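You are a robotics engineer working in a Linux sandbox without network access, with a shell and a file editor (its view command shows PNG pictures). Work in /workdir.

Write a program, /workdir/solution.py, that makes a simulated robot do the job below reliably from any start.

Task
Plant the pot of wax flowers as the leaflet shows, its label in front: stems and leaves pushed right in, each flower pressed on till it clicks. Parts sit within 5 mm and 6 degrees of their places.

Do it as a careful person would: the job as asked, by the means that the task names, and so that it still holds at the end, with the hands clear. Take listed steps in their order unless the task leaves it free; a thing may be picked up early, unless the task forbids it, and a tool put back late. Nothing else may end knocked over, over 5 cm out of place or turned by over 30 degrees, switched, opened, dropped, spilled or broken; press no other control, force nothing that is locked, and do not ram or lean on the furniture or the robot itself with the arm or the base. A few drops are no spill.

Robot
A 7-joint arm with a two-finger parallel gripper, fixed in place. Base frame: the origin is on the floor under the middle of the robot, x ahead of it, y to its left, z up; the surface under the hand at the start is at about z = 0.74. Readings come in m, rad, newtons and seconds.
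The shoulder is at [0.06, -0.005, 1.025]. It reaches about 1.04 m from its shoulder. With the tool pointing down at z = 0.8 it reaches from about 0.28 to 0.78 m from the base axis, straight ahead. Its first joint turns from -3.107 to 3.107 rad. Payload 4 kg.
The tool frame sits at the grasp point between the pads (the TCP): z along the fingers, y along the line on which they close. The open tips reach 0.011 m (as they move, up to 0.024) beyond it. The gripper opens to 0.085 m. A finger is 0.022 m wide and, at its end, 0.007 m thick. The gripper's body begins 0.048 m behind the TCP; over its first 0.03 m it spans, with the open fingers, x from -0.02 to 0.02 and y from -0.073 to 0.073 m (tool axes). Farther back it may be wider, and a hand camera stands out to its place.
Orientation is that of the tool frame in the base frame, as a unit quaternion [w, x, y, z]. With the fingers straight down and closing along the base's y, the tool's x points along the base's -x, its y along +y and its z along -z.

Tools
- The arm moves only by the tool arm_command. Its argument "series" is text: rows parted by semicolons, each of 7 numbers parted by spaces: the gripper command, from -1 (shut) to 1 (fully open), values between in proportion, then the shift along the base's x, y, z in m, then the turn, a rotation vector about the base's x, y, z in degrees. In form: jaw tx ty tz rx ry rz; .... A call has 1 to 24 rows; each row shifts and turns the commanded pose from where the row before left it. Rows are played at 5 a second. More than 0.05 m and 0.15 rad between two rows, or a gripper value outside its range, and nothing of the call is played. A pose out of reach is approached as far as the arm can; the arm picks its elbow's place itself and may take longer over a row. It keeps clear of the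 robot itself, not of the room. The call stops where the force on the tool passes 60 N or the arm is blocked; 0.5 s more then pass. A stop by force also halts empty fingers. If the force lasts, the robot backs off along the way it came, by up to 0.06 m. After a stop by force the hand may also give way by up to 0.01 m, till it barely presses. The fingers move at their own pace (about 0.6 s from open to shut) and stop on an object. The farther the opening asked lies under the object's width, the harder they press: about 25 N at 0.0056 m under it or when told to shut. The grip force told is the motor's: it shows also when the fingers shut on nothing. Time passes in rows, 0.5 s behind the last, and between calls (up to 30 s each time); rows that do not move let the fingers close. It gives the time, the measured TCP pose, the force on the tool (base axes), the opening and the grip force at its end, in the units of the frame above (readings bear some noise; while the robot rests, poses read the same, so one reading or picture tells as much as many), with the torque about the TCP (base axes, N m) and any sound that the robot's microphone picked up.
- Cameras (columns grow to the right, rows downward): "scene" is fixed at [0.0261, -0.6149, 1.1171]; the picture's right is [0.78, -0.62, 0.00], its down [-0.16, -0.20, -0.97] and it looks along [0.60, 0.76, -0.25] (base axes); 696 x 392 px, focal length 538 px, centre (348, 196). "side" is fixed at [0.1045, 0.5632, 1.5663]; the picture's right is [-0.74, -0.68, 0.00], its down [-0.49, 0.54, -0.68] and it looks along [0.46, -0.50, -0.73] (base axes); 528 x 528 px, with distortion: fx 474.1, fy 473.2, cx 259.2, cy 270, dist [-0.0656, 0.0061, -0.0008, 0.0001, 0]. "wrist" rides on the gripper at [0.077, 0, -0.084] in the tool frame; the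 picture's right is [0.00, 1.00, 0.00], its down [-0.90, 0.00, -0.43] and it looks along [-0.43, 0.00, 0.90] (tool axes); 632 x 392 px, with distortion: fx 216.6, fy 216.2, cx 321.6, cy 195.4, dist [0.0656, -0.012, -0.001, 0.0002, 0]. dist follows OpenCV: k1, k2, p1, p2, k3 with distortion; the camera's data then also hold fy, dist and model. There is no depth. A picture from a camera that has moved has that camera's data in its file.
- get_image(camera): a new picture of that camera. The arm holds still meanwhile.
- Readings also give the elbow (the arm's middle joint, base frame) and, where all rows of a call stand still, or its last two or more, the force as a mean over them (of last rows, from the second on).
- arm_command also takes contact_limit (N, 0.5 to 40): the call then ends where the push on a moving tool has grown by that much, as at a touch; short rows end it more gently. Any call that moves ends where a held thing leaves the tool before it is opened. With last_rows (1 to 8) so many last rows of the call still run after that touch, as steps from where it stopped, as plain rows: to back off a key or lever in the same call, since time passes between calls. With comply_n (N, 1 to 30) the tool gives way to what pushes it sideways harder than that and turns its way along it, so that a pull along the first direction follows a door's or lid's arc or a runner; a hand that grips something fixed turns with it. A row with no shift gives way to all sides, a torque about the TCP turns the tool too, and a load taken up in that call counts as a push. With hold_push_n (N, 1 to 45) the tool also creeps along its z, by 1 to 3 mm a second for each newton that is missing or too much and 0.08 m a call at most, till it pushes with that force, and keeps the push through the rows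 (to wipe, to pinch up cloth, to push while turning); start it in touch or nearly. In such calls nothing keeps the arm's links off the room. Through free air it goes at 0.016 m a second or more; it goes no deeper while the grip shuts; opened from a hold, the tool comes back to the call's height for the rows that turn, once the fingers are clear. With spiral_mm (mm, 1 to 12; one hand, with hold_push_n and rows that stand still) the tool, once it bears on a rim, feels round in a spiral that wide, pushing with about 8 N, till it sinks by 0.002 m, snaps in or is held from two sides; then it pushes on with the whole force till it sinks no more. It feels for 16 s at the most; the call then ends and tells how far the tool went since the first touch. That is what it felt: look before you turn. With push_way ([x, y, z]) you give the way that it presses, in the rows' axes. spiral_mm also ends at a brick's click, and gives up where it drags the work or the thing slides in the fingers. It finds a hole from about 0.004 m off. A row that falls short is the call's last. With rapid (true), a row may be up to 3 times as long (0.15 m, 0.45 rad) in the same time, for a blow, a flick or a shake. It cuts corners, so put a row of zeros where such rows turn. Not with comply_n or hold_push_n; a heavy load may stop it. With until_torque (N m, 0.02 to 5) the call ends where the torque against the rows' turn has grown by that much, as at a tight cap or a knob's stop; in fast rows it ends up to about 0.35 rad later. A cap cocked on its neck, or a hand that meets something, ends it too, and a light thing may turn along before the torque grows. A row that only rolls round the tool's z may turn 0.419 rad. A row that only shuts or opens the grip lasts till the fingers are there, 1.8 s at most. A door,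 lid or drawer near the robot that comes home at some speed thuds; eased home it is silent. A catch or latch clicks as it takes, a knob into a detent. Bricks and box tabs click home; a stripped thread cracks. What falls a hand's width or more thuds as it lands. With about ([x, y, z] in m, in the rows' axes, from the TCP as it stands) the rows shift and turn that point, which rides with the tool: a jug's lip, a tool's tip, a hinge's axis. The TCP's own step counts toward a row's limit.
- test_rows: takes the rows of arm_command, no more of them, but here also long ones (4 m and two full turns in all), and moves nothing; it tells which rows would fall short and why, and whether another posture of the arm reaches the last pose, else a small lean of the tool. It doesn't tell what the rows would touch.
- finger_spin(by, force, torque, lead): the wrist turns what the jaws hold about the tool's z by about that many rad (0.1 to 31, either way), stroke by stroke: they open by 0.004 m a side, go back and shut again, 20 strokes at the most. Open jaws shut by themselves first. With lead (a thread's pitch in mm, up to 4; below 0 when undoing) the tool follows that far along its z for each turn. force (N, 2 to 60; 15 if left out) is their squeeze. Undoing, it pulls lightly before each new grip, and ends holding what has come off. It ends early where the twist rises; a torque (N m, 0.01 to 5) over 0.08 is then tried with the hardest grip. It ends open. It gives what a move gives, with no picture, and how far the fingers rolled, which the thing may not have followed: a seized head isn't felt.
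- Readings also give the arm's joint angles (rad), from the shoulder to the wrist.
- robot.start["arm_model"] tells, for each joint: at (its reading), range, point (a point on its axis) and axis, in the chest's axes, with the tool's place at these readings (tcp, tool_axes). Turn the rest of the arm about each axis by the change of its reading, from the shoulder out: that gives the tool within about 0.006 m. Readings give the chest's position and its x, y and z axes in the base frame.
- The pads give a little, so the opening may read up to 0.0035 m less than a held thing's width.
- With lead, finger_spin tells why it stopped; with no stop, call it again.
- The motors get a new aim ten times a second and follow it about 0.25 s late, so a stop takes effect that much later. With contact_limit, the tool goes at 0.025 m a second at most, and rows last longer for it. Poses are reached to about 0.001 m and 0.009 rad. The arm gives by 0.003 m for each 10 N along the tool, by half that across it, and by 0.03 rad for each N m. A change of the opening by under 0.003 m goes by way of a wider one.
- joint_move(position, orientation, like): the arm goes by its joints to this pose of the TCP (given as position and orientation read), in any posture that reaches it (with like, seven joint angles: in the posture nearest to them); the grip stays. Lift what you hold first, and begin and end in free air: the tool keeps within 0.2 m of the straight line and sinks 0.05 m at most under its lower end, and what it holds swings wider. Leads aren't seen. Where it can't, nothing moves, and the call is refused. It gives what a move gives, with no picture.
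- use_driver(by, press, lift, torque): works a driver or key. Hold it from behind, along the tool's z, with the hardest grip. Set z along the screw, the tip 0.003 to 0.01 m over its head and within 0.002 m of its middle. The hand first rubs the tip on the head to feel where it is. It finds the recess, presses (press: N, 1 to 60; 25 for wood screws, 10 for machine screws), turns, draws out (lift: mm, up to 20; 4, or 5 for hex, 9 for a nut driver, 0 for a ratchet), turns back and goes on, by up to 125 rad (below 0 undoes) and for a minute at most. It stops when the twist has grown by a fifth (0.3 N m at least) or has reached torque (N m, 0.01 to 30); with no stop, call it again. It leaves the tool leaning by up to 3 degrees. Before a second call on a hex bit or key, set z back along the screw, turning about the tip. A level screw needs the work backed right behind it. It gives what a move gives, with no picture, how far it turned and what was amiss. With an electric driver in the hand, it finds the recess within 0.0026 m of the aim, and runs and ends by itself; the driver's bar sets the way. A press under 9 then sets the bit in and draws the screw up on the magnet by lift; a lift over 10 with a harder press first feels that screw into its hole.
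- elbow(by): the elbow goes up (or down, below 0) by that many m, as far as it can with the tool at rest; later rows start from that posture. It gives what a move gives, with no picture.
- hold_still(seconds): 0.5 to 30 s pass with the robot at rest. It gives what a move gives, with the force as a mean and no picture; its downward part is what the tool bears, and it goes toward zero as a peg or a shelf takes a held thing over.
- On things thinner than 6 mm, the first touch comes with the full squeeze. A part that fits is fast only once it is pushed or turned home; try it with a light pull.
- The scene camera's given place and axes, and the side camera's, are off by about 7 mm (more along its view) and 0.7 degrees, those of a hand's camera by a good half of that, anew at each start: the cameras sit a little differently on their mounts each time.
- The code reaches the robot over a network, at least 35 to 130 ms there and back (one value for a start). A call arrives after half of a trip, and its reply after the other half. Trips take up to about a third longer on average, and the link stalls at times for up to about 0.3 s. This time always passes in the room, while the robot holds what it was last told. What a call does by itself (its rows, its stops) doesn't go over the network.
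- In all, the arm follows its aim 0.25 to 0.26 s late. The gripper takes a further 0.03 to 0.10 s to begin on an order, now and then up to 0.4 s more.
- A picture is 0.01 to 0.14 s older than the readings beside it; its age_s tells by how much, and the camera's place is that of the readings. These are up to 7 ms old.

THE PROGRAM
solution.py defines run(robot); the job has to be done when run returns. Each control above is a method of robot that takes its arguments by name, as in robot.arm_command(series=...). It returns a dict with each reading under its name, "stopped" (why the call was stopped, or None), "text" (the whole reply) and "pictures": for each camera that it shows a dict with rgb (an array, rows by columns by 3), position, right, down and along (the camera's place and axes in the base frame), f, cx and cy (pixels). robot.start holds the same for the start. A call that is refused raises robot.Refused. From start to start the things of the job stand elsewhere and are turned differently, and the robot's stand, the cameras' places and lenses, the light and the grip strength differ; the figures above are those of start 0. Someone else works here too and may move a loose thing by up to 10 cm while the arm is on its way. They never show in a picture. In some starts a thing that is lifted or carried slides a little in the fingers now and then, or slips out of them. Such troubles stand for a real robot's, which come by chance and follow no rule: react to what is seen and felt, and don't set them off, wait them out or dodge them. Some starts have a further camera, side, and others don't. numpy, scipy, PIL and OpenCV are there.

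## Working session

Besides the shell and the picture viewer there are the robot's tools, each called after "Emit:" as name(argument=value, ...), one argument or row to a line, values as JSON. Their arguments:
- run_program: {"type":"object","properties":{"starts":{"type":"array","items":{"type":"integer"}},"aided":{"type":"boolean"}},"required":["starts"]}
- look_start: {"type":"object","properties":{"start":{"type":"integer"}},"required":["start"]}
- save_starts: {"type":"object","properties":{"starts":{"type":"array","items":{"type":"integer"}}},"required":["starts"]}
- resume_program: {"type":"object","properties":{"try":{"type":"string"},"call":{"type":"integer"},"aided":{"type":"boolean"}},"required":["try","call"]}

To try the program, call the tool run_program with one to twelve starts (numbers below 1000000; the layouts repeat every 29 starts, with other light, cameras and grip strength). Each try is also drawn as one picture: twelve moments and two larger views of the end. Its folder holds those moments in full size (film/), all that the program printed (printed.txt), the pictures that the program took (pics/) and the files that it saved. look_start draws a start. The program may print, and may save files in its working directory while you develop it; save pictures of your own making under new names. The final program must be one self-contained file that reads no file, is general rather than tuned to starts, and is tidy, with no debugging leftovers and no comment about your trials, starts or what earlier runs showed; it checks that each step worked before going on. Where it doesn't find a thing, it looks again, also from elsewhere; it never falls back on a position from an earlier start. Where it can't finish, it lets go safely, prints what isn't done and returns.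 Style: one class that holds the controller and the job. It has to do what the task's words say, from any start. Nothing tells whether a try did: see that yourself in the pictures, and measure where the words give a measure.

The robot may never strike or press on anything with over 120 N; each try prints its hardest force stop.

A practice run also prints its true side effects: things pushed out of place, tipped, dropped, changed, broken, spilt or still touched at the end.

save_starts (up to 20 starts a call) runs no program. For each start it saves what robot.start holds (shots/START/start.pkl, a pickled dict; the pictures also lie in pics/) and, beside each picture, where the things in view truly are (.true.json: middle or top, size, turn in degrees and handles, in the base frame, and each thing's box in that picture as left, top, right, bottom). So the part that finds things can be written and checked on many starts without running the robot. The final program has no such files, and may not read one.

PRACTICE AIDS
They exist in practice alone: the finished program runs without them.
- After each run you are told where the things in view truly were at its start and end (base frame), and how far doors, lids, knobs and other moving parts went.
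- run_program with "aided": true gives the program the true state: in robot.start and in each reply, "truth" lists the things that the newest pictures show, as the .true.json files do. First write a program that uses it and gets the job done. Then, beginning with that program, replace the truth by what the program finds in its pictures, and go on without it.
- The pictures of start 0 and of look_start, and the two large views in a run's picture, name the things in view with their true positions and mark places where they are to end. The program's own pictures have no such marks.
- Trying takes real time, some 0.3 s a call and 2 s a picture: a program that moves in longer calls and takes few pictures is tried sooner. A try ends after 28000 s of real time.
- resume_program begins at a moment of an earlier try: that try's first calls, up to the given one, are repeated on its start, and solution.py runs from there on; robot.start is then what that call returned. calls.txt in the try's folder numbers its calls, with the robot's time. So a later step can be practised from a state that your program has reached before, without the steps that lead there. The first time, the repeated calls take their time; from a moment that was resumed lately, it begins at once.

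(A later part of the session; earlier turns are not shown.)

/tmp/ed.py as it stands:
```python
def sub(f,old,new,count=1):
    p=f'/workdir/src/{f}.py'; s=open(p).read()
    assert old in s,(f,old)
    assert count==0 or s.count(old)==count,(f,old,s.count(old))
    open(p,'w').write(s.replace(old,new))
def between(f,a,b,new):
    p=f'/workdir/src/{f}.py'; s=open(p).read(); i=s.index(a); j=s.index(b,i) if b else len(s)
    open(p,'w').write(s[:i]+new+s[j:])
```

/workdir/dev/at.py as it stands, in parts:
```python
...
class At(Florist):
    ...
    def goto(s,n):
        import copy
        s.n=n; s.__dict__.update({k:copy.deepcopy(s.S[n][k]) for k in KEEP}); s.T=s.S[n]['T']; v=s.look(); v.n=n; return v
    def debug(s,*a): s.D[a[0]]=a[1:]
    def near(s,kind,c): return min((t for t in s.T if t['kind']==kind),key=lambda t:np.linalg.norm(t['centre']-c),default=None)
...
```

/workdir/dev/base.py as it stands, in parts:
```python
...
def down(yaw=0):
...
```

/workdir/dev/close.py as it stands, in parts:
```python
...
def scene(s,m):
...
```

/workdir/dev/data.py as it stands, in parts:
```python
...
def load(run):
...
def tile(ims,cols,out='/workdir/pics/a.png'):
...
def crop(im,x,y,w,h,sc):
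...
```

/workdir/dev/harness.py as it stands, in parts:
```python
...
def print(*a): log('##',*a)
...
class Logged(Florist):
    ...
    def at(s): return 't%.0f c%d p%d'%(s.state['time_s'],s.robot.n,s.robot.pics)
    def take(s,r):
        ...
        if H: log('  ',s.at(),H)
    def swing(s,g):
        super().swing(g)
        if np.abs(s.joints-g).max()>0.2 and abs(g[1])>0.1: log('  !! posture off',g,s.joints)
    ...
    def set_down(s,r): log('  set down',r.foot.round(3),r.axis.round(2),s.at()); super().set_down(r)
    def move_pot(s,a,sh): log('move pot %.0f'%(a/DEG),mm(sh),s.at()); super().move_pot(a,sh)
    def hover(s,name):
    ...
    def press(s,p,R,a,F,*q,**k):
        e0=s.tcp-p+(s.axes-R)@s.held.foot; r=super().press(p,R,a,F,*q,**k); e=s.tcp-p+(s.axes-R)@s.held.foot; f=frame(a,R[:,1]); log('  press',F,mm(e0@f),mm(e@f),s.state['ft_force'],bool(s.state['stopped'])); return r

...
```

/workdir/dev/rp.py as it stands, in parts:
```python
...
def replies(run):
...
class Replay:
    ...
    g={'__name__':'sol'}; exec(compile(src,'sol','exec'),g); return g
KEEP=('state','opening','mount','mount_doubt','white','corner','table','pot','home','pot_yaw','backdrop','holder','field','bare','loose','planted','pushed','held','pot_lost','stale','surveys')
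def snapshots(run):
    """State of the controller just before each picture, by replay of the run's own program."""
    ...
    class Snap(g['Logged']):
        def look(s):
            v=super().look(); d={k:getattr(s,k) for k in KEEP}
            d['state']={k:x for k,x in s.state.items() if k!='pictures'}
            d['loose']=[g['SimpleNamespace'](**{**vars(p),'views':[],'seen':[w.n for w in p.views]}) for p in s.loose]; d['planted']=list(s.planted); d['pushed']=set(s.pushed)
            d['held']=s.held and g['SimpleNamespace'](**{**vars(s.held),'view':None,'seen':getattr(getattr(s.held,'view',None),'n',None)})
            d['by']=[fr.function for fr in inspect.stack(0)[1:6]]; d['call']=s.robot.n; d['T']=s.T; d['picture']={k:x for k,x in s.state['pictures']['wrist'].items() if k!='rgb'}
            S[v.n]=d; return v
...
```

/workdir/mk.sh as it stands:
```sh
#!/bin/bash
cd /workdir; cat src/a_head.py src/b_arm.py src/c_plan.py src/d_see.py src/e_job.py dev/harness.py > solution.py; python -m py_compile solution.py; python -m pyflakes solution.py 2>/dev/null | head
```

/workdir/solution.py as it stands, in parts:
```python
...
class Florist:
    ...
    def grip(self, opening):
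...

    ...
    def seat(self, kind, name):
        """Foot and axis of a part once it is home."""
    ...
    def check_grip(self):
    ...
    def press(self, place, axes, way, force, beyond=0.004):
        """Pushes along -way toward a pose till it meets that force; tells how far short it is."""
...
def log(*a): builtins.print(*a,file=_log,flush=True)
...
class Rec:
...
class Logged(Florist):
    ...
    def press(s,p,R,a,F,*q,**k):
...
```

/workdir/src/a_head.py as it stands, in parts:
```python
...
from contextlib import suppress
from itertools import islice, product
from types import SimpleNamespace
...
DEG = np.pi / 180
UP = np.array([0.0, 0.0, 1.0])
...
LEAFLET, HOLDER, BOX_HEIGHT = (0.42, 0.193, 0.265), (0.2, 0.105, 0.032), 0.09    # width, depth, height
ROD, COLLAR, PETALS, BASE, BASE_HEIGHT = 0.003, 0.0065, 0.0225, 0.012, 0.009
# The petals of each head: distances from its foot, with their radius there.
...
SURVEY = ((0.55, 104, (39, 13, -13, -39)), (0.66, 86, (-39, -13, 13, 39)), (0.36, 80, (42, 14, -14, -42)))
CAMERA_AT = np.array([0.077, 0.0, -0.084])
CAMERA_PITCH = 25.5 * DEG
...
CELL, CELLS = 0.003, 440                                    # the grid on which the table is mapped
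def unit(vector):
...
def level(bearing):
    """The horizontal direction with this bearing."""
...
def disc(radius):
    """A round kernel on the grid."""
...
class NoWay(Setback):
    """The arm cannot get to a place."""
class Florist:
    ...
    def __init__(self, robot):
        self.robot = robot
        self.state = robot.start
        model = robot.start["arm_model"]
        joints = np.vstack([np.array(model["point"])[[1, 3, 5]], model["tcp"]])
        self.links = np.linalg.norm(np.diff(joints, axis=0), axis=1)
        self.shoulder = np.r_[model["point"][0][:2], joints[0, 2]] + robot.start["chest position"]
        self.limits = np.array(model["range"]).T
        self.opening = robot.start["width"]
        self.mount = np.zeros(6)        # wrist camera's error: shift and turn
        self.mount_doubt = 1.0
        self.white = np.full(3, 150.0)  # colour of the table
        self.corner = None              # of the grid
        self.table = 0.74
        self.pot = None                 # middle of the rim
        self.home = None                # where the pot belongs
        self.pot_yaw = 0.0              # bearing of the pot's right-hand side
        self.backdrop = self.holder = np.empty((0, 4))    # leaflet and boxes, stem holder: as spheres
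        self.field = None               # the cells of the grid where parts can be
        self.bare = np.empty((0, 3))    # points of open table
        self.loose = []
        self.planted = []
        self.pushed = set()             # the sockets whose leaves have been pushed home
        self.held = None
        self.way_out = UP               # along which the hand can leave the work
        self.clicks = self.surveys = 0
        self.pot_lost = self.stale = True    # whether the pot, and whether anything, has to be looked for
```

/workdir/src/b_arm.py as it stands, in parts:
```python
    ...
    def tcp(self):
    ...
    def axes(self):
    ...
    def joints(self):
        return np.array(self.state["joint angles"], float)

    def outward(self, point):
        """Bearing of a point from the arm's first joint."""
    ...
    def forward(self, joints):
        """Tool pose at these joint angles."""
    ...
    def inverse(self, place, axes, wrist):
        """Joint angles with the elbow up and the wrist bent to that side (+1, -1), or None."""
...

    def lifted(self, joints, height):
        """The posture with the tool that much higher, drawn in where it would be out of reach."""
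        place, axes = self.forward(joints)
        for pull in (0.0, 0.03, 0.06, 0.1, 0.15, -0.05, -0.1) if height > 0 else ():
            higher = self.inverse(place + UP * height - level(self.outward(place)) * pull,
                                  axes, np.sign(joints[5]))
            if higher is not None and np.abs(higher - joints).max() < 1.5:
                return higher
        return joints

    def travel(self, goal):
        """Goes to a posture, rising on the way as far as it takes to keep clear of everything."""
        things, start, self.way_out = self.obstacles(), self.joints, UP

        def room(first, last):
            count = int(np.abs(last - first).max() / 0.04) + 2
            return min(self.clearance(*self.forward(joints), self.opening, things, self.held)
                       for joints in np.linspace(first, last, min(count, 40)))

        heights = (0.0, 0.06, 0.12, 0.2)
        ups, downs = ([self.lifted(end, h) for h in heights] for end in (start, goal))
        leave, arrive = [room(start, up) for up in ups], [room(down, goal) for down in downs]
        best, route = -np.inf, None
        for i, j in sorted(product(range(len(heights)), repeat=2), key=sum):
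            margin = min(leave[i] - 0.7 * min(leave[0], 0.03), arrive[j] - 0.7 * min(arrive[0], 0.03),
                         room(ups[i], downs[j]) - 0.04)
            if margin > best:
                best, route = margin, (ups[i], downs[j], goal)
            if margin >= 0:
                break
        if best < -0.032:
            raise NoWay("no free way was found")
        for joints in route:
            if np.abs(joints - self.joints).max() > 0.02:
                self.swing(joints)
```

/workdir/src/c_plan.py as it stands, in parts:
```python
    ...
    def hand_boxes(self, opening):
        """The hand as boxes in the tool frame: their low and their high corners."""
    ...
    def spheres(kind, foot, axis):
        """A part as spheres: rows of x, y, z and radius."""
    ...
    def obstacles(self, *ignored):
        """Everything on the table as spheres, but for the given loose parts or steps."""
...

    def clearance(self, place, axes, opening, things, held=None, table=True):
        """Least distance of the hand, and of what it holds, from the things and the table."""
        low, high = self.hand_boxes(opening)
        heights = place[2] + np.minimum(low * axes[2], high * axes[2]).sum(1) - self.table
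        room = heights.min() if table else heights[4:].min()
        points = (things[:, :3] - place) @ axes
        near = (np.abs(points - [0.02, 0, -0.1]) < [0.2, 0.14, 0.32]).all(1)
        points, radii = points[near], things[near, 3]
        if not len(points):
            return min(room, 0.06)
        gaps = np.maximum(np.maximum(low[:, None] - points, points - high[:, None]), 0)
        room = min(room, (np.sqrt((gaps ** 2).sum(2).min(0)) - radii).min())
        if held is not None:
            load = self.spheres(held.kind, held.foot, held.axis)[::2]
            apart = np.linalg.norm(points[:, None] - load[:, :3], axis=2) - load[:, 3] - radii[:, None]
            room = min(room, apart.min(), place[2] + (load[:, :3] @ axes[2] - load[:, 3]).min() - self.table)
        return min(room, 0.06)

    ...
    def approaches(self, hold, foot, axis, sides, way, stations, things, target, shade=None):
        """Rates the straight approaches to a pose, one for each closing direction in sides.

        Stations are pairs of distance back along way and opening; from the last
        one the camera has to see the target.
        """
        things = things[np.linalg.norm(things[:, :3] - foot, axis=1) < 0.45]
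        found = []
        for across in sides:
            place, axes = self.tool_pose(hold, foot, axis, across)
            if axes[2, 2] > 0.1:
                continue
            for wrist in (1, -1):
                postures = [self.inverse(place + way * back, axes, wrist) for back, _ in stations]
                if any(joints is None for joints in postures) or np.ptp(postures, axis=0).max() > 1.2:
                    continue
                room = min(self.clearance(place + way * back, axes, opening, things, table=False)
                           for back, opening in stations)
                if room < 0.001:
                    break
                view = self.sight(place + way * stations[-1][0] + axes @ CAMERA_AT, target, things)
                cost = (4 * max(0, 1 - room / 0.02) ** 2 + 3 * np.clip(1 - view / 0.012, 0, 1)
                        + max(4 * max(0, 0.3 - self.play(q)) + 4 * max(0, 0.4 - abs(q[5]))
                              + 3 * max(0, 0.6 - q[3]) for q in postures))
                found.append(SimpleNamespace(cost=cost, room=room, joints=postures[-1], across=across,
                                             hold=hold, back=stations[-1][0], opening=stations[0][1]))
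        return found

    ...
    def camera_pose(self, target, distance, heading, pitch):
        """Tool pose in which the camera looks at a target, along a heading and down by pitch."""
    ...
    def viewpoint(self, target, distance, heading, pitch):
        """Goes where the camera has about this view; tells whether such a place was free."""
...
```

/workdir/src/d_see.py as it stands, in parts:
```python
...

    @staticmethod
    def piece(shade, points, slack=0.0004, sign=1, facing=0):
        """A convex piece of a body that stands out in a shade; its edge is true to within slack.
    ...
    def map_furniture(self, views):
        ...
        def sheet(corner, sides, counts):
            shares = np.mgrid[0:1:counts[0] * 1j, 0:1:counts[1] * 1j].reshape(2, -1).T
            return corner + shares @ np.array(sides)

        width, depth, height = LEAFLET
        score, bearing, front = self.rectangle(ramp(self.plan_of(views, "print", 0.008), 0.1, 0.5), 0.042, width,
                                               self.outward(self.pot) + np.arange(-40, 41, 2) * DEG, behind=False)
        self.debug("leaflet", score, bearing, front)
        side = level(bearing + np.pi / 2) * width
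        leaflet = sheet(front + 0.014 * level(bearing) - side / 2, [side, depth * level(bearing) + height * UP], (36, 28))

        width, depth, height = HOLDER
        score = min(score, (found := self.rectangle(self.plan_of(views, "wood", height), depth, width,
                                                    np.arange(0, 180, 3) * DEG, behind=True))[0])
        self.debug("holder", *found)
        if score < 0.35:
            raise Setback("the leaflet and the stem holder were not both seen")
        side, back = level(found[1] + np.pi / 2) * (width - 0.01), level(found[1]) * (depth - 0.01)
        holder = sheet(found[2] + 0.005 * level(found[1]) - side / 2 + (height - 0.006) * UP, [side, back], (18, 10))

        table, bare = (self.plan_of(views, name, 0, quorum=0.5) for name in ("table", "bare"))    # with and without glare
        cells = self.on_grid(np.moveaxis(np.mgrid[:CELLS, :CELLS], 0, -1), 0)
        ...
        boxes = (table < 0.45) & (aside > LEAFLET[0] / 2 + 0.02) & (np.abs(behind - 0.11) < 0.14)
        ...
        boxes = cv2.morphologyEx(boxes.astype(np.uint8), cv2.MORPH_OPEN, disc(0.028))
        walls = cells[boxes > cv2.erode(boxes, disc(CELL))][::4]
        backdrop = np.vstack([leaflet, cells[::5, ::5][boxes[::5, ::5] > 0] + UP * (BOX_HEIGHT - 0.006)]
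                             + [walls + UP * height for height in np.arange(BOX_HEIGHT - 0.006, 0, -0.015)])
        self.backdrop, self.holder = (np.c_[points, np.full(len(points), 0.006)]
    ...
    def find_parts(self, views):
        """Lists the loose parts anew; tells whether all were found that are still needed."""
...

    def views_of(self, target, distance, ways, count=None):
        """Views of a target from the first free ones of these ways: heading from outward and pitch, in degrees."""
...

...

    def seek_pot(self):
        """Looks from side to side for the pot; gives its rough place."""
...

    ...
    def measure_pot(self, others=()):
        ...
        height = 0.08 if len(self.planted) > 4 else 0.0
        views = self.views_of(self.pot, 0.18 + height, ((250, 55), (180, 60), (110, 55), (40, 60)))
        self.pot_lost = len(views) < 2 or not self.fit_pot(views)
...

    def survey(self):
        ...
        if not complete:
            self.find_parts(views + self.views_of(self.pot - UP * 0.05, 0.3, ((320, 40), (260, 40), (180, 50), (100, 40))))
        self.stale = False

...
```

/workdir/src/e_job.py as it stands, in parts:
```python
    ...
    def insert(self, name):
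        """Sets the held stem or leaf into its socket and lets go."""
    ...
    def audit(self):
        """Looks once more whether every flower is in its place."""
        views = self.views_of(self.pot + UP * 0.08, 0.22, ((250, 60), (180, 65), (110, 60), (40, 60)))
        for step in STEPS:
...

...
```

```bash
cd /workdir; cat > /tmp/t6.py <<'E'
exec(open('dev/at.py').read())
R=replies('029_start16'); s=At('029_start16'); s.goto(180)
for n in range(686,697):
    nm,k,o=R[n]
    if isinstance(o,str): print(n,nm,np.round(k.get('like'),2),o); continue
    s.state=o
    print(n,nm,np.round(k.get('like',[]),2),np.round(k.get('position',[]),3),'->',s.joints.round(2),s.tcp.round(3),'z',s.axes[:,2].round(2),'x',s.axes[:,0].round(2),'el',o['elbow'],o['ft_force'])
    if o['stopped']: print('   ',o['stopped'][:400])
print(s.shoulder,s.links,s.limits,s.pot, s.backdrop[:1008,:3].min(0),s.backdrop[:1008,:3].max(0))
E
python /tmp/t6.py; ls runs/029_start16/film | head -20
```

```text
686 arm_command [] [] -> [-0.38  1.28 -0.01  0.61  2.18 -1.9   2.12] [0.662 0.02  0.92 ] z [-0.16  0.9  -0.4 ] x [ 0.07 -0.39 -0.92] el [0.4312, -0.1538, 1.1427] [-0.2, 0.3, -0.2]
687 joint_move [-0.38  1.22  0.    0.58  2.13 -1.97  2.03] [0.662 0.019 0.98 ] -> [-0.39  1.21 -0.02  0.58  2.15 -1.96  2.02] [0.662 0.02  0.98 ] z [-0.16  0.9  -0.4 ] x [ 0.07 -0.39 -0.92] el [0.4213, -0.1502, 1.1705] [-0.6, 0.0, -0.3]
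688 joint_move [-0.28  1.12 -0.02  0.66  1.72 -1.28  1.3 ] [0.874 0.074 1.087] -> [-0.29  1.12 -0.04  0.66  1.75 -1.27  1.3 ] [0.874 0.075 1.087] z [ 0.5   0.85 -0.19] x [-0.44  0.06 -0.89] el [0.4219, -0.1107, 1.209] [-0.5, 0.0, -0.9]
689 joint_move [-0.18  1.02 -0.01  0.74  1.29 -0.6   0.58] [1.002 0.007 1.186] -> [-0.2   1.   -0.04  0.83  1.36 -0.72  0.73] [0.974 0.034 1.162] z [ 0.86  0.5  -0.04] x [-0.48  0.8  -0.36] el [0.4061, -0.0765, 1.253] [-11.0, -3.5, -0.6]
    the force on the tool passed its limit at 65 N (the readings are from after the stop); the commanded pose is now the measured one
690 arm_command [] [] -> [-0.2   1.   -0.04  0.84  1.35 -0.71  0.74] [0.974 0.034 1.161] z [ 0.87  0.49 -0.03] x [-0.47  0.8  -0.36] el [0.4059, -0.0736, 1.2524] [-10.4, -3.8, 0.2]
691 joint_move [-0.09  0.91 -0.03  0.88  0.9   0.   -0.04] [ 0.998 -0.069  1.145] -> [-0.18  0.94 -0.07  0.94  1.24 -0.58  0.63] [0.974 0.031 1.165] z [ 0.91  0.4  -0.05] x [-0.41  0.9  -0.14] el [0.3941, -0.0646, 1.2765] [-11.3, -5.9, 0.8]
    the force on the tool passed its limit at 81 N (the readings are from after the stop); the commanded pose is now the measured one
692 arm_command [] [] -> [-0.18  0.94 -0.07  0.95  1.21 -0.58  0.66] [0.974 0.031 1.165] z [ 0.92  0.4  -0.04] x [-0.4   0.91 -0.14] el [0.3941, -0.0646, 1.2765] [-10.8, -4.7, 1.3]
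693 joint_move [-0.07  0.87 -0.05  0.9   0.81  0.15 -0.09] it found no way there; nothing moved
694 joint_move [-0.12  0.9  -0.06  0.92  1.01 -0.22  0.28] [ 0.997 -0.032  1.167] -> [-0.13  0.87 -0.11  1.01  1.1  -0.34  0.41] [0.974 0.023 1.172] z [ 0.96  0.25 -0.11] x [-0.22  0.95  0.21] el [0.3764, -0.0477, 1.3001] [-13.0, -6.2, 2.4]
    the force on the tool passed its limit at 67 N (the readings are from after the stop); the commanded pose is now the measured one
695 arm_command [] [] -> [-0.12  0.86 -0.09  1.01  1.06 -0.34  0.44] [0.975 0.026 1.174] z [ 0.97  0.24 -0.1 ] x [-0.22  0.95  0.2 ] el [0.3773, -0.0445, 1.2986] [-10.4, -4.4, 1.3]
696 joint_move [-0.03  0.82 -0.06  1.    0.71  0.25 -0.23] [ 0.949 -0.046  1.101] -> [-0.03  0.82 -0.05  1.    0.71  0.25 -0.24] [ 0.95  -0.046  1.101] z [ 0.89 -0.14 -0.42] x [0.44 0.41 0.8 ] el [0.3674, -0.0116, 1.3126] [0.8, 0.8, -0.4]
[0.0599 0.     1.0249] [0.4208 0.3144 0.3095] [[-3.0543 -2.1991 -3.0543  0.0349 -3.0543 -2.042  -3.0543]
 [ 3.0543  2.1991  3.0543  2.5307  3.0543  2.042   3.0543]] [0.6349 0.1598 0.8126] [ 0.7761 -0.0975  0.74  ] [0.9749 0.3251 1.005 ]
00_0s.png
01_39s.png
02_83s.png
03_132s.png
04_186s.png
05_261s.png
06_325s.png
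07_447s.png
08_629s.png
09_778s.png
10_910s.png
11_1020s.png
```

```bash
cd /workdir; python - <<'E'
import cv2,glob,sys,numpy as np
sys.path.insert(0,'dev')
from data import tile
ims=[]
F=sorted(glob.glob('runs/029_start16/film/*'))
for f in (F[0],F[10]): 
    i=cv2.imread(f)[:,:,::-1]; print(i.shape); ims.append(cv2.resize(i,None,fx=460/i.shape[1],fy=460/i.shape[1],interpolation=cv2.INTER_AREA))
for n in (16,9,1,3,7,13,20):
    for f in glob.glob(f'shots/{n}/pics/*scene.png'):
        i=cv2.imread(f)[:,:,::-1]; ims.append(cv2.resize(i,None,fx=460/i.shape[1],fy=460/i.shape[1],interpolation=cv2.INTER_AREA))
tile(ims,3)
E
```

```text
(400, 640, 3)
(400, 640, 3)
```

View /workdir/pics/a.png

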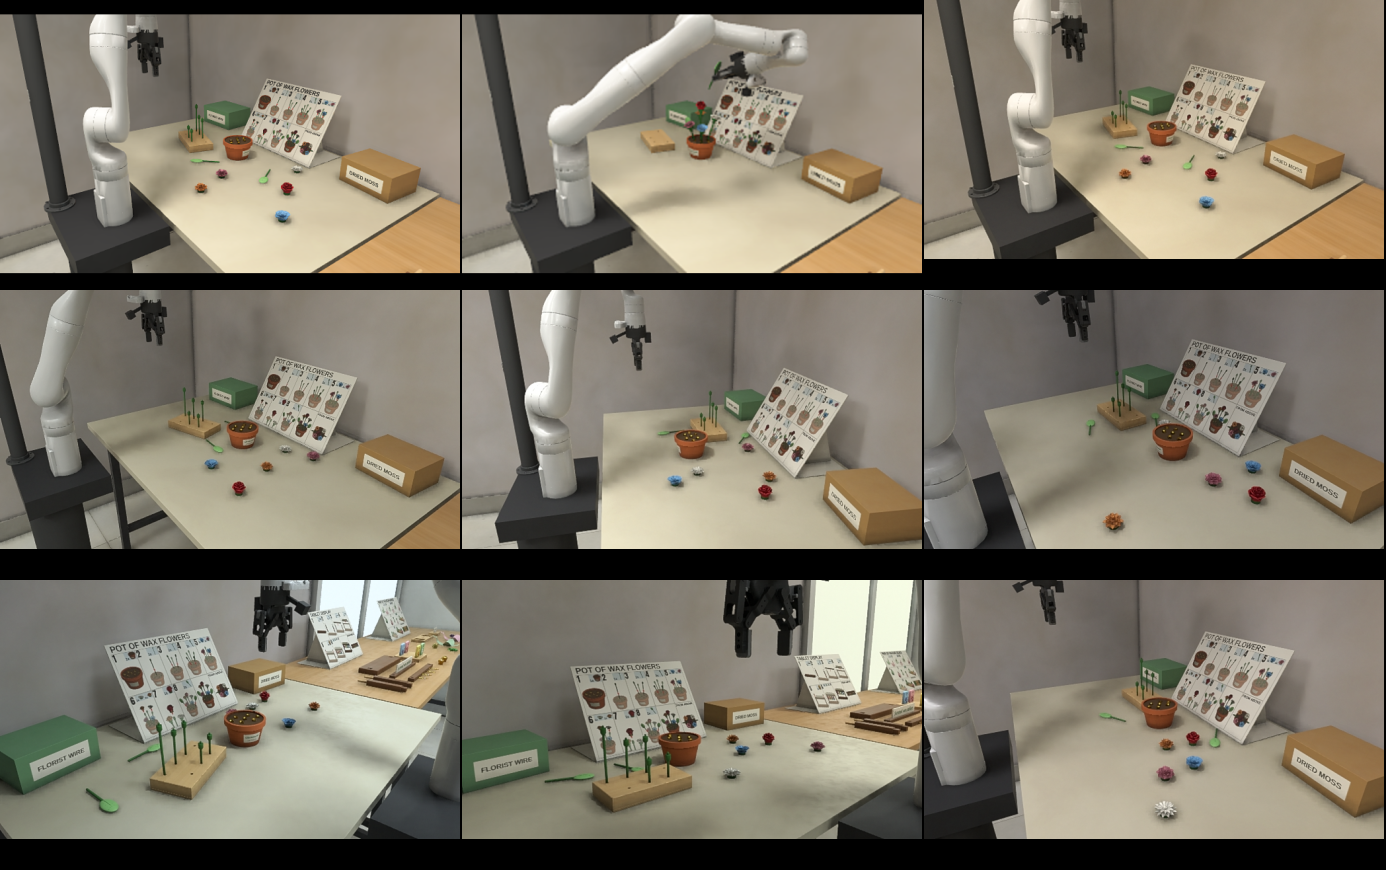

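```bash
cd /workdir; sed -n 512,536p runs/029_start13/calls.txt | awk '{printf "%s ",$4}'; echo; cat > /tmp/t7.py <<'E'
exec(open('dev/at.py').read())
s=At('029_start13'); s.goto(149); print(s.joints.round(2),s.opening,s.pot)
for n in (148,149):
  s.goto(n); print('from',s.joints.round(2))
  s.swing=lambda g: None
  things=s.obstacles()
  for heading,pitch in ((250,55),(180,60),(110,55),(40,60)):
    row=[]
    for farther, steeper in ((0, 0), (0.03, 0), (0, 12), (0.06, 0), (0.04, 12), (0.1, 10), (0, -12), (0.05, -20)):
        place, axes = s.camera_pose(s.pot, 0.26 + farther, s.outward(s.pot)+heading*DEG, (pitch + steeper) * DEG)
        P=[q for q in (s.inverse(place, axes, 1), s.inverse(place, axes, -1)) if q is not None]
        r=''
        if P:
            try: s.travel(min(P,key=s.effort)); r='ok'
            except NoWay: r='noway'
        row.append('%d/%.0f%s'%(len(P),1000*s.clearance(place,axes,s.opening,things),r))
    print(heading,row)
for n in (150,151,152,153): s.goto(n); print(n,s.S[n]['by'][:3],s.pot,s.joints.round(2))
# the corner of the room
import json
for st,px in ((16,(1115-924,60)),(9,(232,60)),(1,(733-462,60)),(3,(1140-924,50)),(20,(1171-924,50))):
    d=pickle.load(open(f'shots/{st}/start.pkl','rb')); c=d['pictures']['scene']; k=c['rgb'].shape[1]/460
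    ray=np.array(c['along'])+np.array(c['right'])*(px[0]*k-c['cx'])/c['f']+np.array(c['down'])*(px[1]*k-c['cy'])/c['f']
    T=[t for f in glob.glob(f'shots/{st}/pics/*.true.json') for t in (lambda j: j if isinstance(j,list) else j.get('things',j))(json.load(open(f))) if 'leaflet' in t['name']]
    if not T: print(st,'no leaflet'); continue
    t=T[0]; n=level(t['yaw']*DEG+np.pi/2); m=np.array(t['centre']); e=np.array(c['position'])
    p=e+ray*((m-e)@n+0.128)/(ray@n); print(st,'leaflet',m,t['yaw'],'corner',p.round(2),'left of leaflet %.2f'%((p-m)@np.cross(UP,n)),'left of robot %.2f'%(p@np.cross(UP,n)),'wall %.2f'%(p@n))
E
python /tmp/t7.py
```

```text
joint_move get_image joint_move joint_move get_image joint_move joint_move get_image arm_command joint_move joint_move get_image joint_move joint_move joint_move get_image joint_move joint_move joint_move get_image joint_move joint_move joint_move get_image arm_command 
[ 0.28  0.61  0.03  1.11 -0.08  1.36 -2.3 ] 0.006 [0.64   0.2397 0.8133]
from [-0.2   0.04  0.07  1.83 -0.01  1.    0.02]
250 ['2/8ok', '2/36ok', '1/-5ok', '0/60', '1/17ok', '0/60', '0/7', '0/60']
180 ['0/12', '0/27', '1/-6ok', '0/49', '1/10ok', '0/60', '0/13', '0/60']
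110 ['2/18ok', '2/39ok', '1/-3ok', '0/60', '1/17ok', '0/60', '0/13', '0/60']
40 ['1/12ok', '1/27ok', '1/-6ok', '1/49ok', '1/10ok', '1/60ok', '2/42ok', '2/60ok']
from [ 0.28  0.61  0.03  1.11 -0.08  1.36 -2.3 ]
250 ['2/8ok', '0/36', '1/-5ok', '0/60', '1/17ok', '0/60', '0/7', '0/60']
180 ['0/12', '0/27', '1/-6ok', '0/49', '1/10ok', '0/60', '0/13', '0/60']
110 ['2/18ok', '0/39', '1/-3ok', '0/60', '1/17ok', '0/60', '0/13', '0/60']
40 ['1/12ok', '1/27ok', '1/-6ok', '1/49ok', '1/10ok', '1/60ok', '2/42ok', '2/60ok']
150 ['views_of', 'overlook', 'seek_pot'] [0.64   0.2397 0.8133] [ 0.33  0.12 -0.07  1.66  0.01  0.85 -0.01]
151 ['views_of', 'measure_pot', 'recover'] [0.6389 0.2389 0.8133] [ 0.56  1.09 -0.03  0.26  0.18  1.87  1.08]
152 ['views_of', 'measure_pot', 'recover'] [0.6389 0.2389 0.8133] [ 0.22  1.09  0.07  0.27 -0.22  1.87 -1.06]
153 ['views_of', 'measure_pot', 'recover'] [0.6389 0.2389 0.8133] [ 0.3   0.61  0.05  1.11 -0.09  1.37 -2.29]
16 no leaflet
9 no leaflet
1 no leaflet
3 no leaflet
20 no leaflet
```

```bash
cd /workdir; cat > /tmp/t7.py <<'E'
exec(open('dev/at.py').read())
for run in sorted(glob.glob('/tmp/snap_028*'))+sorted(glob.glob('/tmp/snap_027*')):
    run=run[10:-4]; S=snapshots(run); b=S[20]['backdrop'][:1008,:3].reshape(36,28,3)
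    front=b[:,0].mean(0); n=unit((b[0,-1]-b[0,0])*[1,1,0]); sh=np.array([0.06,0,0]); left=np.cross(UP,n)
    out='%s bearing %.0f leaflet foot %.2f, %.2f left of robot; pot %.2f %.2f'%(run,np.arctan2(n[1],n[0])/DEG,(front-sh)@n,(front-sh)@left,(S[20]['pot']-sh)@n,(S[20]['pot']-sh)@left)
    st=int(run.split('start')[1]); px={16:(1115-924,60),9:(232,60),1:(733-462,60)}.get(st)
    if px:
        c=pickle.load(open(f'shots/{st}/start.pkl','rb'))['pictures']['scene']; k=c['rgb'].shape[1]/460
        ray=np.array(c['along'])+np.array(c['right'])*(px[0]*k-c['cx'])/c['f']+np.array(c['down'])*(px[1]*k-c['cy'])/c['f']; e=np.array(c['position'])
        p=e+ray*((front-e)@n+0.22)/(ray@n); out+='  corner left of leaflet %.2f'%((p-front)@left)
    print(out)
E
python /tmp/t7.py
```

```text
028_start1 bearing -0 leaflet foot 0.72, 0.12 left of robot; pot 0.44 0.16  corner left of leaflet 1.17
028_start10 bearing 1 leaflet foot 0.82, 0.09 left of robot; pot 0.65 0.11
028_start12 bearing -1 leaflet foot 0.71, 0.13 left of robot; pot 0.53 0.15
028_start13 bearing 0 leaflet foot 0.72, 0.21 left of robot; pot 0.57 0.23
028_start16 bearing -1 leaflet foot 0.72, 0.13 left of robot; pot 0.56 0.16  corner left of leaflet 1.12
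028_start18 bearing 2 leaflet foot 0.70, -0.27 left of robot; pot 0.58 -0.21
028_start19 bearing -1 leaflet foot 0.71, 0.07 left of robot; pot 0.55 0.08
028_start2 bearing 0 leaflet foot 0.72, 0.11 left of robot; pot 0.61 0.15
028_start4 bearing -2 leaflet foot 0.72, -0.12 left of robot; pot 0.54 -0.08
028_start5 bearing 1 leaflet foot 0.72, 0.09 left of robot; pot 0.57 0.12
028_start6 bearing -0 leaflet foot 0.72, -0.09 left of robot; pot 0.53 -0.11
028_start9 bearing -1 leaflet foot 0.77, -0.21 left of robot; pot 0.59 -0.19  corner left of leaflet 0.67
027_start0 bearing 1 leaflet foot 0.72, 0.10 left of robot; pot 0.52 0.15Traceback (most recent call last):
  File "/tmp/t7.py", line 3, in <module>
    run=run[10:-4]; S=snapshots(run); b=S[20]['backdrop'][:1008,:3].reshape(36,28,3)
                                        ~~~~~~~~~~~~~~~~~~~~~~~~~~~~~~~~~~~^^^^^^^^^
ValueError: cannot reshape array of size 0 into shape (36,28,3)
```

```bash
cd /workdir; cat > /tmp/t7.py <<'E'
exec(open('dev/at.py').read())
ims=[]
for st in (9,16,1,4):
    S=snapshots(f'028_start{st}'); b=S[20]['backdrop'][:1008,:3].reshape(36,28,3)
    front=b[:,0].mean(0); n=unit((b[0,-1]-b[0,0])*[1,1,0]); left=np.cross(UP,n)
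    c=pickle.load(open(f'shots/{st}/start.pkl','rb'))['pictures']['scene']; im=c['rgb'].copy(); e=np.array(c['position']); print(st,e,c['f'],im.shape)
    def pr(p): r=p-e; return (int(c['cx']+c['f']*(r@c['right'])/(r@c['along'])),int(c['cy']+c['f']*(r@c['down'])/(r@c['along'])))
    for k,col in ((0.6,(255,0,0)),(0.8,(0,255,0)),(1.0,(0,0,255)),(1.2,(255,255,0))):
        p=front+0.22*n+k*left; cv2.line(im,pr(p),pr(p+UP*.3),col,1); q=p*[1,1,0]; cv2.line(im,pr(q-n*0.4),pr(q-n*1.0),col,1)
    ims.append(im)
tile(ims,2)
E
python /tmp/t7.py
```

```text
9 [-0.1143 -1.1574  1.3636] 538.5 (392, 696, 3)
16 [-0.2095 -0.9097  1.3259] 538.5 (392, 696, 3)
1 [ 0.2327 -1.006   1.2999] 538.5 (392, 696, 3)
4 [-0.0604  0.5077  1.2439] 538.5 (392, 696, 3)
```

View /workdir/pics/a.png

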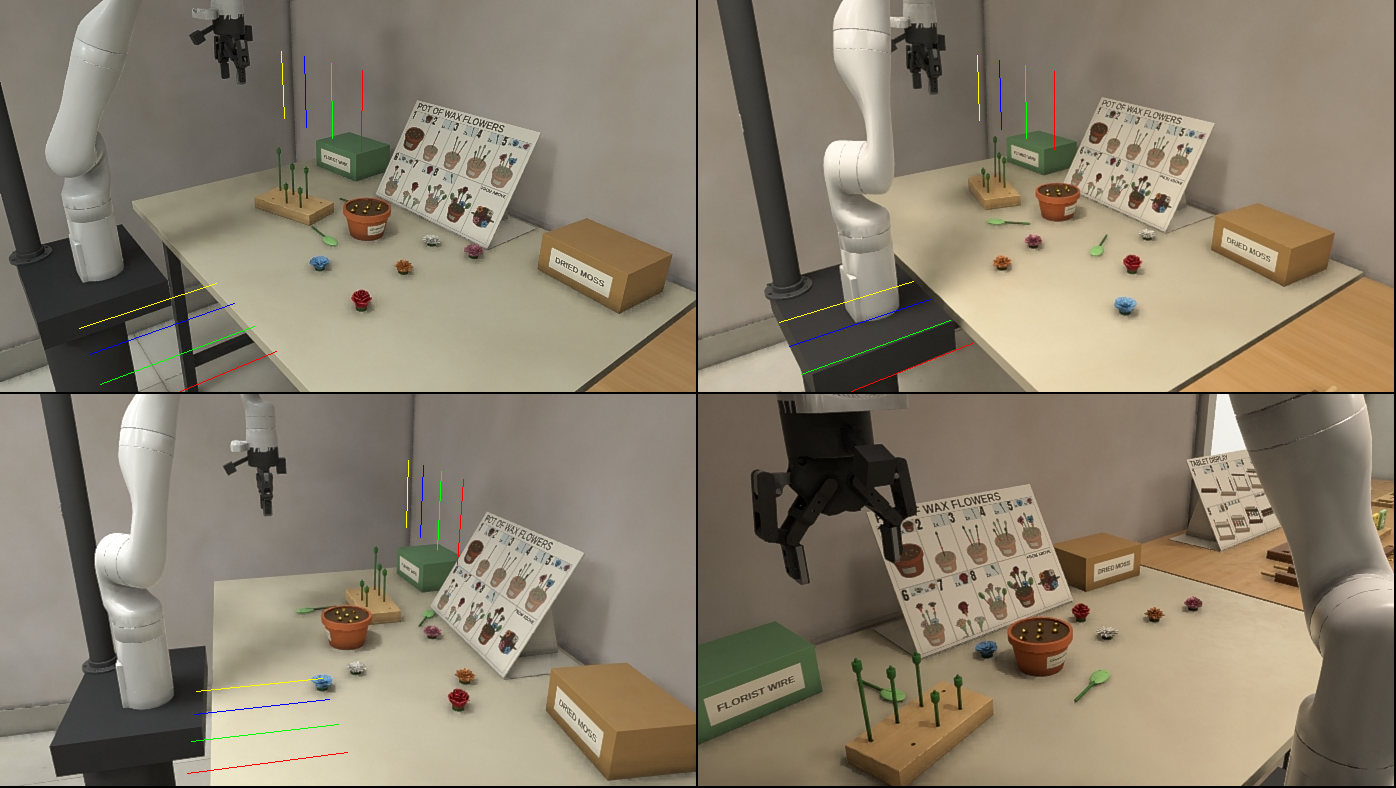

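```bash
cd /workdir; python - <<'E'
exec(open('/tmp/ed.py').read())
sub('a_head','''        self.field = None ''','''        self.walls = []                 # each as its normal and its offset along that
        self.snags = []                 # postures in which the arm was stopped
        self.field = None ''')
sub('a_head','''CAMERA_AT = np''','''SPARE_VIEWS = ((300, 50), (60, 50), (340, 55), (20, 40), (280, 35), (80, 35))    # heading and pitch
CAMERA_AT = np''')
sub('a_head','''ROD, COLLAR,''','''WALL_BEHIND, WALL_LEFT = 0.21, 1.0                          # of the leaflet's front edge
ROD, COLLAR,''')
sub('a_head','from itertools','from functools import cache\nfrom itertools')
between('c_plan','    def clearance(','    @staticmethod\n    def sight','''    def clearance(self, place, axes, opening, things, held=None, tips=True):
        """Least distance of the hand, and of what it holds, from the things, the table and the walls.

        Without tips, the fingertips may touch the table.
        """
        low, high = self.hand_boxes(opening)
        load = np.empty((0, 4)) if held is None else self.spheres(held.kind, held.foot, held.axis)[::2]
        room = 0.06
        for normal, offset in [(UP, self.table), *self.walls]:
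            way = normal @ axes
            extents = np.r_[np.minimum(low * way, high * way).sum(1)[0 if tips else 4:], load[:, :3] @ way - load[:, 3]]
            room = min(room, place @ normal + extents.min() - offset)
        points = (things[:, :3] - place) @ axes
        near = (np.abs(points - [0.02, 0, -0.1]) < [0.2, 0.14, 0.32]).all(1)
        points, radii = points[near], things[near, 3]
        gaps = np.maximum(np.maximum(low[:, None] - points, points - high[:, None]), 0)
        room = (np.sqrt((gaps ** 2).sum(2).min(0)) - radii).min(initial=room)
        return (cdist(points, load[:, :3]) - load[:, 3] - radii[:, None]).min(initial=room)

''')
sub('c_plan','things, table=False)','things, tips=False)')
sub('d_see','''        leaflet = sheet(front''','''        walls = [(-way, -way @ front - far) for way, far in ((level(bearing), WALL_BEHIND), (unit(side), WALL_LEFT))]
        leaflet = sheet(front''')
sub('d_see','''        table, bare = (self''','''        self.walls = walls
        table, bare = (self''')
sub('d_see','''        walls = cells[boxes > cv2.erode(boxes, disc(CELL))][::4]''','''        rims = cells[boxes > cv2.erode(boxes, disc(CELL))][::4]''')
sub('d_see','[walls + UP * height for','[rims + UP * height for')
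between('d_see','    def views_of(','    def seek_pot','''    def views_of(self, target, distance, ways, count):
        """So many views of a target, from the first free ones of these ways: heading from outward and pitch."""
        views = []
        for heading, pitch in np.radians([*ways, *SPARE_VIEWS]):
            if len(views) < count and self.viewpoint(target, distance, self.outward(target) + heading, pitch):
                views.append(self.look())
        return views

    def overlook(self, bearing, reach, pitch, distance=0.42):
        """A view from high up of the table at this bearing and distance from the robot, if it can be had."""
        target = np.r_[self.shoulder[:2], self.table] + reach * level(bearing)
        return [self.look()] if self.viewpoint(target, distance, bearing + np.pi, pitch * DEG) else []

''')
sub('d_see','((250, 55), (180, 60), (110, 55), (40, 60)))','((250, 55), (180, 60), (110, 55), (40, 60)), count=4)')
sub('d_see','''            self.find_parts(views + self.views_of(self.pot - UP * 0.05, 0.3, ((320, 40), (260, 40), (180, 50), (100, 40))))
''','''            views += self.views_of(self.pot - UP * 0.05, 0.3, ((320, 40), (260, 40), (180, 50), (100, 40)), count=4)
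            self.find_parts(views)
''')
sub('e_job','((250, 60), (180, 65), (110, 60), (40, 60)))','((250, 60), (180, 65), (110, 60), (40, 60)), count=4)')
between('b_arm','    def swing(','    def lifted(','''    def pose_arm(self, joints):
        """One move by the joints; tells whether the arm got there."""
        place, axes = self.forward(joints)
        self.take(self.robot.joint_move(position=place.tolist(), like=joints.tolist(),
                                        orientation=np.roll(Rotation.from_matrix(axes).as_quat(), 1).tolist()))
        return np.linalg.norm(self.tcp - place) < 0.02

    def swing(self, goal):
        """Moves by the joints, in legs short enough to stay near the checked path; backs off if it is stopped."""
        legs = list(np.linspace(self.joints, goal, int(np.abs(goal - self.joints)[:6].max() / 0.8) + 2)[1:])
        while legs:
            before = self.joints
            try:
                if not self.pose_arm(legs[0]):
                    self.snags.append(self.joints)
                    self.pose_arm(before)
                    raise NoWay("the arm was stopped on its way")
                legs.pop(0)
            except self.robot.Refused:
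                if np.abs(legs[0] - before).max() < 0.05:
                    raise NoWay("a move was refused") from None
                legs.insert(0, (before + legs[0]) / 2)

''')
between('b_arm','    def travel(',None,'''    def travel(self, goal):
        """Goes to a posture, rising or folding the arm on the way as far as it takes to keep clear of everything."""
        things, ends, self.way_out = self.obstacles(), (self.joints, goal), UP

        def room(first, last):
            path = np.linspace(first, last, min(int(np.abs(last - first).max() / 0.04) + 2, 40))
            if any(np.abs(path[1:] - snag).max(1).min() < min(0.2, np.abs(first - snag).max()) for snag in self.snags):
                return -1.0
            return min(self.clearance(*self.forward(joints), self.opening, things, self.held) for joints in path)

        @cache
        def way_out(end, choice):
            """Postures that lead up from an end, and by how much they stay clearer than need be."""
            way = [ends[end], self.lifted(ends[end], (0.0, 0.06, 0.12, 0.2, 0.06, 0.2)[choice])]
            way += [np.r_[way[1][0], FOLDED, way[1][4:]]] * (choice > 3)
            return way, min(map(room, way, way[1:])) - 0.7 * min(room(way[0], way[0]), 0.03)

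        best, route = -np.inf, None
        for first, last in sorted(product(range(6), repeat=2), key=sum):
            (up, leaving), (down, arriving) = way_out(0, first), way_out(1, last)
            if min(leaving, arriving) > best:
                margin = min(leaving, arriving, room(up[-1], down[-1]) - 0.04)
                if margin > best:
                    best, route = margin, up[1:] + down[::-1]
            if best >= 0:
                break
        if best < -0.032:
            raise NoWay("no free way was found")
        for joints, previous in zip(route, [ends[0], *route]):
            if np.abs(joints - previous).max() > 0.005:
                self.swing(joints)
''')
sub('a_head','''CAMERA_AT = np''','''FOLDED = (0.15, 0.0, 1.5)                                   # second to fourth joint: the wrist high and drawn in
CAMERA_AT = np''')
s=open('dev/rp.py').read().replace("KEEP=('state',","KEEP=('walls','state',").replace("d={k:getattr(s,k) for k in KEEP}","d={k:getattr(s,k,[]) for k in KEEP}"); open('dev/rp.py','w').write(s)
s=open('dev/at.py').read().replace("copy.deepcopy(s.S[n][k]) for k in KEEP}); ","copy.deepcopy(s.S[n].get(k,[])) for k in KEEP}); s.fixwalls(); ").replace("    def debug(","""    def fixwalls(s):
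        if not s.walls and len(s.backdrop):
            b=s.backdrop[:1008,:3].reshape(36,28,3); n=unit((b[0,-1]-b[0,0])*[1,1,0]); f=b[:,0].mean(0)-0.014*n
            s.walls=[(-w,-w@f-far) for w,far in ((n,WALL_BEHIND),(np.cross(UP,n),WALL_LEFT))]
    def debug("""); open('dev/at.py','w').write(s)
E
cat > /tmp/t8.py <<'E'
exec(open('dev/at.py').read())
# replan every travel between consecutive pictures with the walls
import sys,collections
for run in sys.argv[1:]:
    s=At(run); C=collections.Counter(); t0=time.time()
    for n in list(s.S)[14:200]:
        if n+1 not in s.S: continue
        s.__dict__.update({k:s.S[n+1].get(k,[]) for k in KEEP}); s.fixwalls(); g=s.joints
        s.state=s.S[n]['state']
        if np.abs(g-s.joints).max()<0.5 or s.S[n]['by'][0] in('track','pick') or s.S[n]['held'] is not None and s.held is None or 'square' in s.S[n]['by'][:1] or s.S[n]['by'][0]=='move_pot': continue
        R=[]; s.swing=R.append
        try: s.travel(g); C[len(R),any(abs(q[1]-0.15)<1e-9 for q in R)]+=1
        except NoWay: C['noway']+=1; print(n,s.S[n]['by'][:2],s.S[n+1]['by'][:2])
    print(run,dict(C),round(time.time()-t0,1))
s=At('029_start16'); s.goto(180); s.held=None; s.planted.append(('leaf','right')); R=replies('029_start16'); s.state=R[686][2]
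s.swing=lambda q: print(q.round(2),s.forward(q)[0].round(2)); s.travel(np.array(s.S[181]['state']['joint angles']))
E
python /tmp/t8.py 029_start16 027_start0 027_start57
```

```text
029_start16 {(1, False): 19, (2, False): 42, (3, False): 11, (4, True): 1} 4.1
027_start0 {(1, False): 27, (2, False): 28, (3, False): 10} 2.9
027_start57 {(1, False): 21, (2, False): 37, (3, False): 11} 3.8
[-0.38  1.22  0.    0.58  2.13 -1.97  2.03] [0.66 0.02 0.98]
[-0.38  0.15  0.    1.5   2.13 -1.97  2.03] [0.38 0.13 1.27]
[ 0.15  0.74  0.03  0.98 -0.01  1.42 -1.57] [0.65 0.08 0.98]
```

```bash
cd /workdir; python - <<'E'
import sys,glob,collections,re
sys.path.insert(0,'dev')
from rp import replies
C=collections.Counter()
for f in glob.glob('runs/*/replies.pkl'):
    try: R=replies(f.split('/')[1])
    except Exception as e: continue
    for r in R:
        if len(r)==3 and isinstance(r[2],dict) and r[2].get('stopped'): C[r[0],re.sub(r'[\d.]+','N',r[2]['stopped'])[:200]]+=1
for k,v in C.items(): print(v,k)
E
grep -n "" runs/029_start16/calls.txt | sed -n 322,334p | tr '\n' ';'
```

```text
203 ('arm_command', "stopped in row N: the force on the tool changed by as much as was asked; the commanded pose now lies on the row's line, as far along as the tool got")
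2 ('arm_command', 'stopped in row N: the held thing left the tool; the commanded pose is now the measured one')
1 ('joint_move', 'the held thing left the tool; the commanded pose is now the measured one')
3 ('joint_move', 'the force on the tool passed its limit at N N (the readings are from after the stop); the commanded pose is now the measured one')
322:322 422.7 s arm_command;323:323 424.4 s arm_command;324:324 424.5 s get_image;325:325 425.5 s arm_command;326:326 426.2 s arm_command;327:327 427.0 s arm_command;328:328 428.5 s arm_command;329:329 429.8 s arm_command;330:330 430.9 s arm_command;331:331 432.6 s arm_command;332:332 432.7 s get_image;333:333 433.7 s arm_command;334:334 434.4 s arm_command;
```

```bash
cd /workdir; python - <<'E'
exec(open('/tmp/ed.py').read())
between('b_arm','    def swing(','    def lifted(','''    def swing(self, goal):
        """Moves by the joints, in legs short enough to stay near the checked path; backs off if it meets something."""
        legs = list(np.linspace(self.joints, goal, int(np.abs(goal - self.joints)[:6].max() / 0.8) + 2)[1:])
        while legs:
            before = self.joints
            try:
                arrived = self.pose_arm(legs[0])
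            except self.robot.Refused:
                if np.abs(legs[0] - before).max() < 0.05:
                    raise NoWay("a move was refused") from None
                legs.insert(0, (before + legs[0]) / 2)
                continue
            if self.held is not None:
                self.check_grip()
            if not arrived:
                if "held thing" not in (self.state["stopped"] or ""):
                    self.snags.append(self.joints)
                    self.pose_arm(before)
                raise NoWay("the arm was stopped on its way")
            legs.pop(0)

''')
E
cat > dev/resume.py <<'E'

def restored(robot,run,n):
    import sys; sys.path.insert(0,'/workdir/dev')
    S=pickle.load(open(f'/workdir/dev/state_{run}_{n}.pkl','rb'))
    now=robot.start; r=Rec(robot); r.start=S['start']; s=Logged(r); s.__dict__.update(S['d']); s.state=now
    return s
E
cat > dev/mkstate.py <<'E'
exec(open('dev/at.py').read())
run,n=sys.argv[1],int(sys.argv[2]); s=At(run); h=s.S[n]['held']
v=s.goto(h.seen) if h is not None and h.seen else None
s.goto(n)
if v: s.held.view=v
pickle.dump({'start':replies(run)[0][2],'d':{k:getattr(s,k) for k in KEEP}},open(f'dev/state_{run}_{n}.pkl','wb')); print(s.S[n]['call'])
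E
python dev/mkstate.py 029_start16 96; ./mk.sh; cat dev/resume.py >> solution.py; cat >> solution.py <<'E'
def run(robot):
    s=restored(robot,'029_start16',96)
    foot,axis=s.seat('pink head','front left')
    def show(tag):
        s.look(); log(tag,s.clicks,s.state['width'],s.state['ft_force'],[(t['kind'],t['centre'],t['tilt'],t['yaw']) for t in s.T if t['kind']=='pink head' or t['kind']=='short stem'])
    log(foot+axis*0.015,axis); show('seated')
    p,R=s.tcp,s.axes
    s.grip(0.054); show('open')
    s.grip(0.0); show('shut')
    for F in (4,8): s.press(p-axis*0.002,R,axis,F,0.008); show('pressed')
    s.grip(0.054); show('open')
E
```

```text
324
```

Emit:
resume_program(
  try="029_start16",
  call=327,
  aided=true,
)

```text
start 16: the program crashed; ended at 430 s after 6 calls; force stops 0; side effects: posy peony is still touched; picture: runs/030_start16/film.png
truly, at the start (base frame, m): clay flower pot middle [0.625, 0.154, 0.777], turned 14.0 degrees; short stem middle [0.534, 0.389, 0.789], turned -106.0 degrees; short stem middle [0.52, 0.341, 0.789], turned -106.0 degrees; medium stem middle [0.594, 0.398, 0.806], turned -106.0 degrees; medium stem middle [0.581, 0.349, 0.806], turned -106.0 degrees; long stem middle [0.61, 0.446, 0.824], turned -106.0 degrees; leaf pick middle [0.592, -0.057, 0.745], turned -57.0 degrees; leaf pick middle [0.485, 0.184, 0.745], turned -134.0 degrees; pink peony head middle [0.462, 0.037, 0.755], turned -113.0 degrees; blue blossom head middle [0.441, -0.295, 0.752], turned -39.0 degrees; orange succulent head middle [0.344, -0.01, 0.755], turned 125.0 degrees; white daisy head middle [0.717, -0.092, 0.75], turned -85.0 degrees; red rose head middle [0.565, -0.189, 0.759], turned 30.0 degrees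; stem holder middle [0.56, 0.381, 0.756], turned -106.0 degrees
truly, at the end (base frame, m): clay flower pot middle [0.635, 0.158, 0.777], turned -80.0 degrees; short stem middle [0.617, 0.131, 0.824], turned 164.0 degrees; short stem middle [0.61, 0.177, 0.824], turned -115.0 degrees; medium stem middle [0.666, 0.137, 0.841], turned -109.0 degrees; medium stem middle [0.657, 0.188, 0.841], turned -136.0 degrees; long stem middle [0.637, 0.157, 0.86], turned -116.0 degrees; leaf pick middle [0.592, -0.057, 0.745], turned -57.0 degrees; leaf pick middle [0.485, 0.184, 0.745], turned -134.0 degrees; pink peony head middle [0.601, 0.188, 0.874], turned -90.0 degrees; blue blossom head middle [0.61, 0.119, 0.871], turned -36.0 degrees; orange succulent head middle [0.344, -0.01, 0.755], turned 125.0 degrees; white daisy head middle [0.717, -0.092, 0.75], turned -85.0 degrees; red rose head middle [0.565, -0.189, 0.759], turned 30.0 degrees; stem holder middle [0.56, 0.381, 0.756], turned -106.0 degrees; flower pot leaflet middle [0.869, 0.11, 0.873], turned -90.0 degrees
Traceback (most recent call last):
  File "solution.py", line 1886, in run
    for F in (4,8): s.press(p-axis*0.002,R,axis,F,0.008); show('pressed')
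                    ~~~~~~~^^^^^^^^^^^^^^^^^^^^^^^^^^^^^
  File "solution.py", line 1865, in press
    e0=s.tcp-p+(s.axes-R)@s.held.foot; r=super().press(p,R,a,F,*q,**k); e=s.tcp-p+(s.axes-R)@s.held.foot; f=frame(a,R[:,1]); log('  press',F,mm(e0@f),mm(e@f),s.state['ft_force'],bool(s.state['stopped'])); return r
                                         ~~~~~~~~~~~~~^^^^^^^^^^^^^^^^
  File "solution.py", line 1450, in press
    self.check_grip()
    ~~~~~~~~~~~~~~~^^
  File "solution.py", line 1416, in check_grip
    raise Setback(f"the {kind} is not in the hand")
<run_path>.Setback: the pink head is not in the hand
```

```bash
cd /workdir; cat runs/030_start16/log.txt | cut -c1-260; ls runs/030_start16/pics | head; python - <<'E'
import cv2,glob,sys
sys.path.insert(0,'dev')
from data import tile,crop
F=sorted(glob.glob('runs/030_start16/pics/*wrist.png'))
tile([crop(cv2.imread(f)[:,:,::-1],320,220,220,200,2).clip(0,255) for f in F[-3:]],3)
E
```

```text
[0.6005 0.1819 0.8742] [-0.1989  0.1377  0.9703]
seated 0 0.0402 [0.7, 0.3, -0.7] [('short stem', [0.617, 0.131, 0.824], 16, 164.0), ('short stem', [0.609, 0.176, 0.824], 16, -107.0), ('pink head', [0.595, 0.186, 0.884], 13, -81.0)]
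open 0 0.0536 [0.6, -0.1, 0.0] [('short stem', [0.617, 0.131, 0.824], 16, 164.0), ('short stem', [0.609, 0.176, 0.824], 16, -107.0), ('pink head', [0.596, 0.184, 0.876], 16, -83.0)]
   t429 c4 p2 ['heard: snap']
shut 1 0.0335 [-3.3, -1.3, 3.9] [('short stem', [0.617, 0.131, 0.824], 16, 164.0), ('short stem', [0.608, 0.175, 0.824], 16, -105.0), ('pink head', [0.595, 0.182, 0.874], 17, -80.0)]
368_wrist.json
368_wrist.png
370_wrist.json
370_wrist.png
372_wrist.json
372_wrist.png
```

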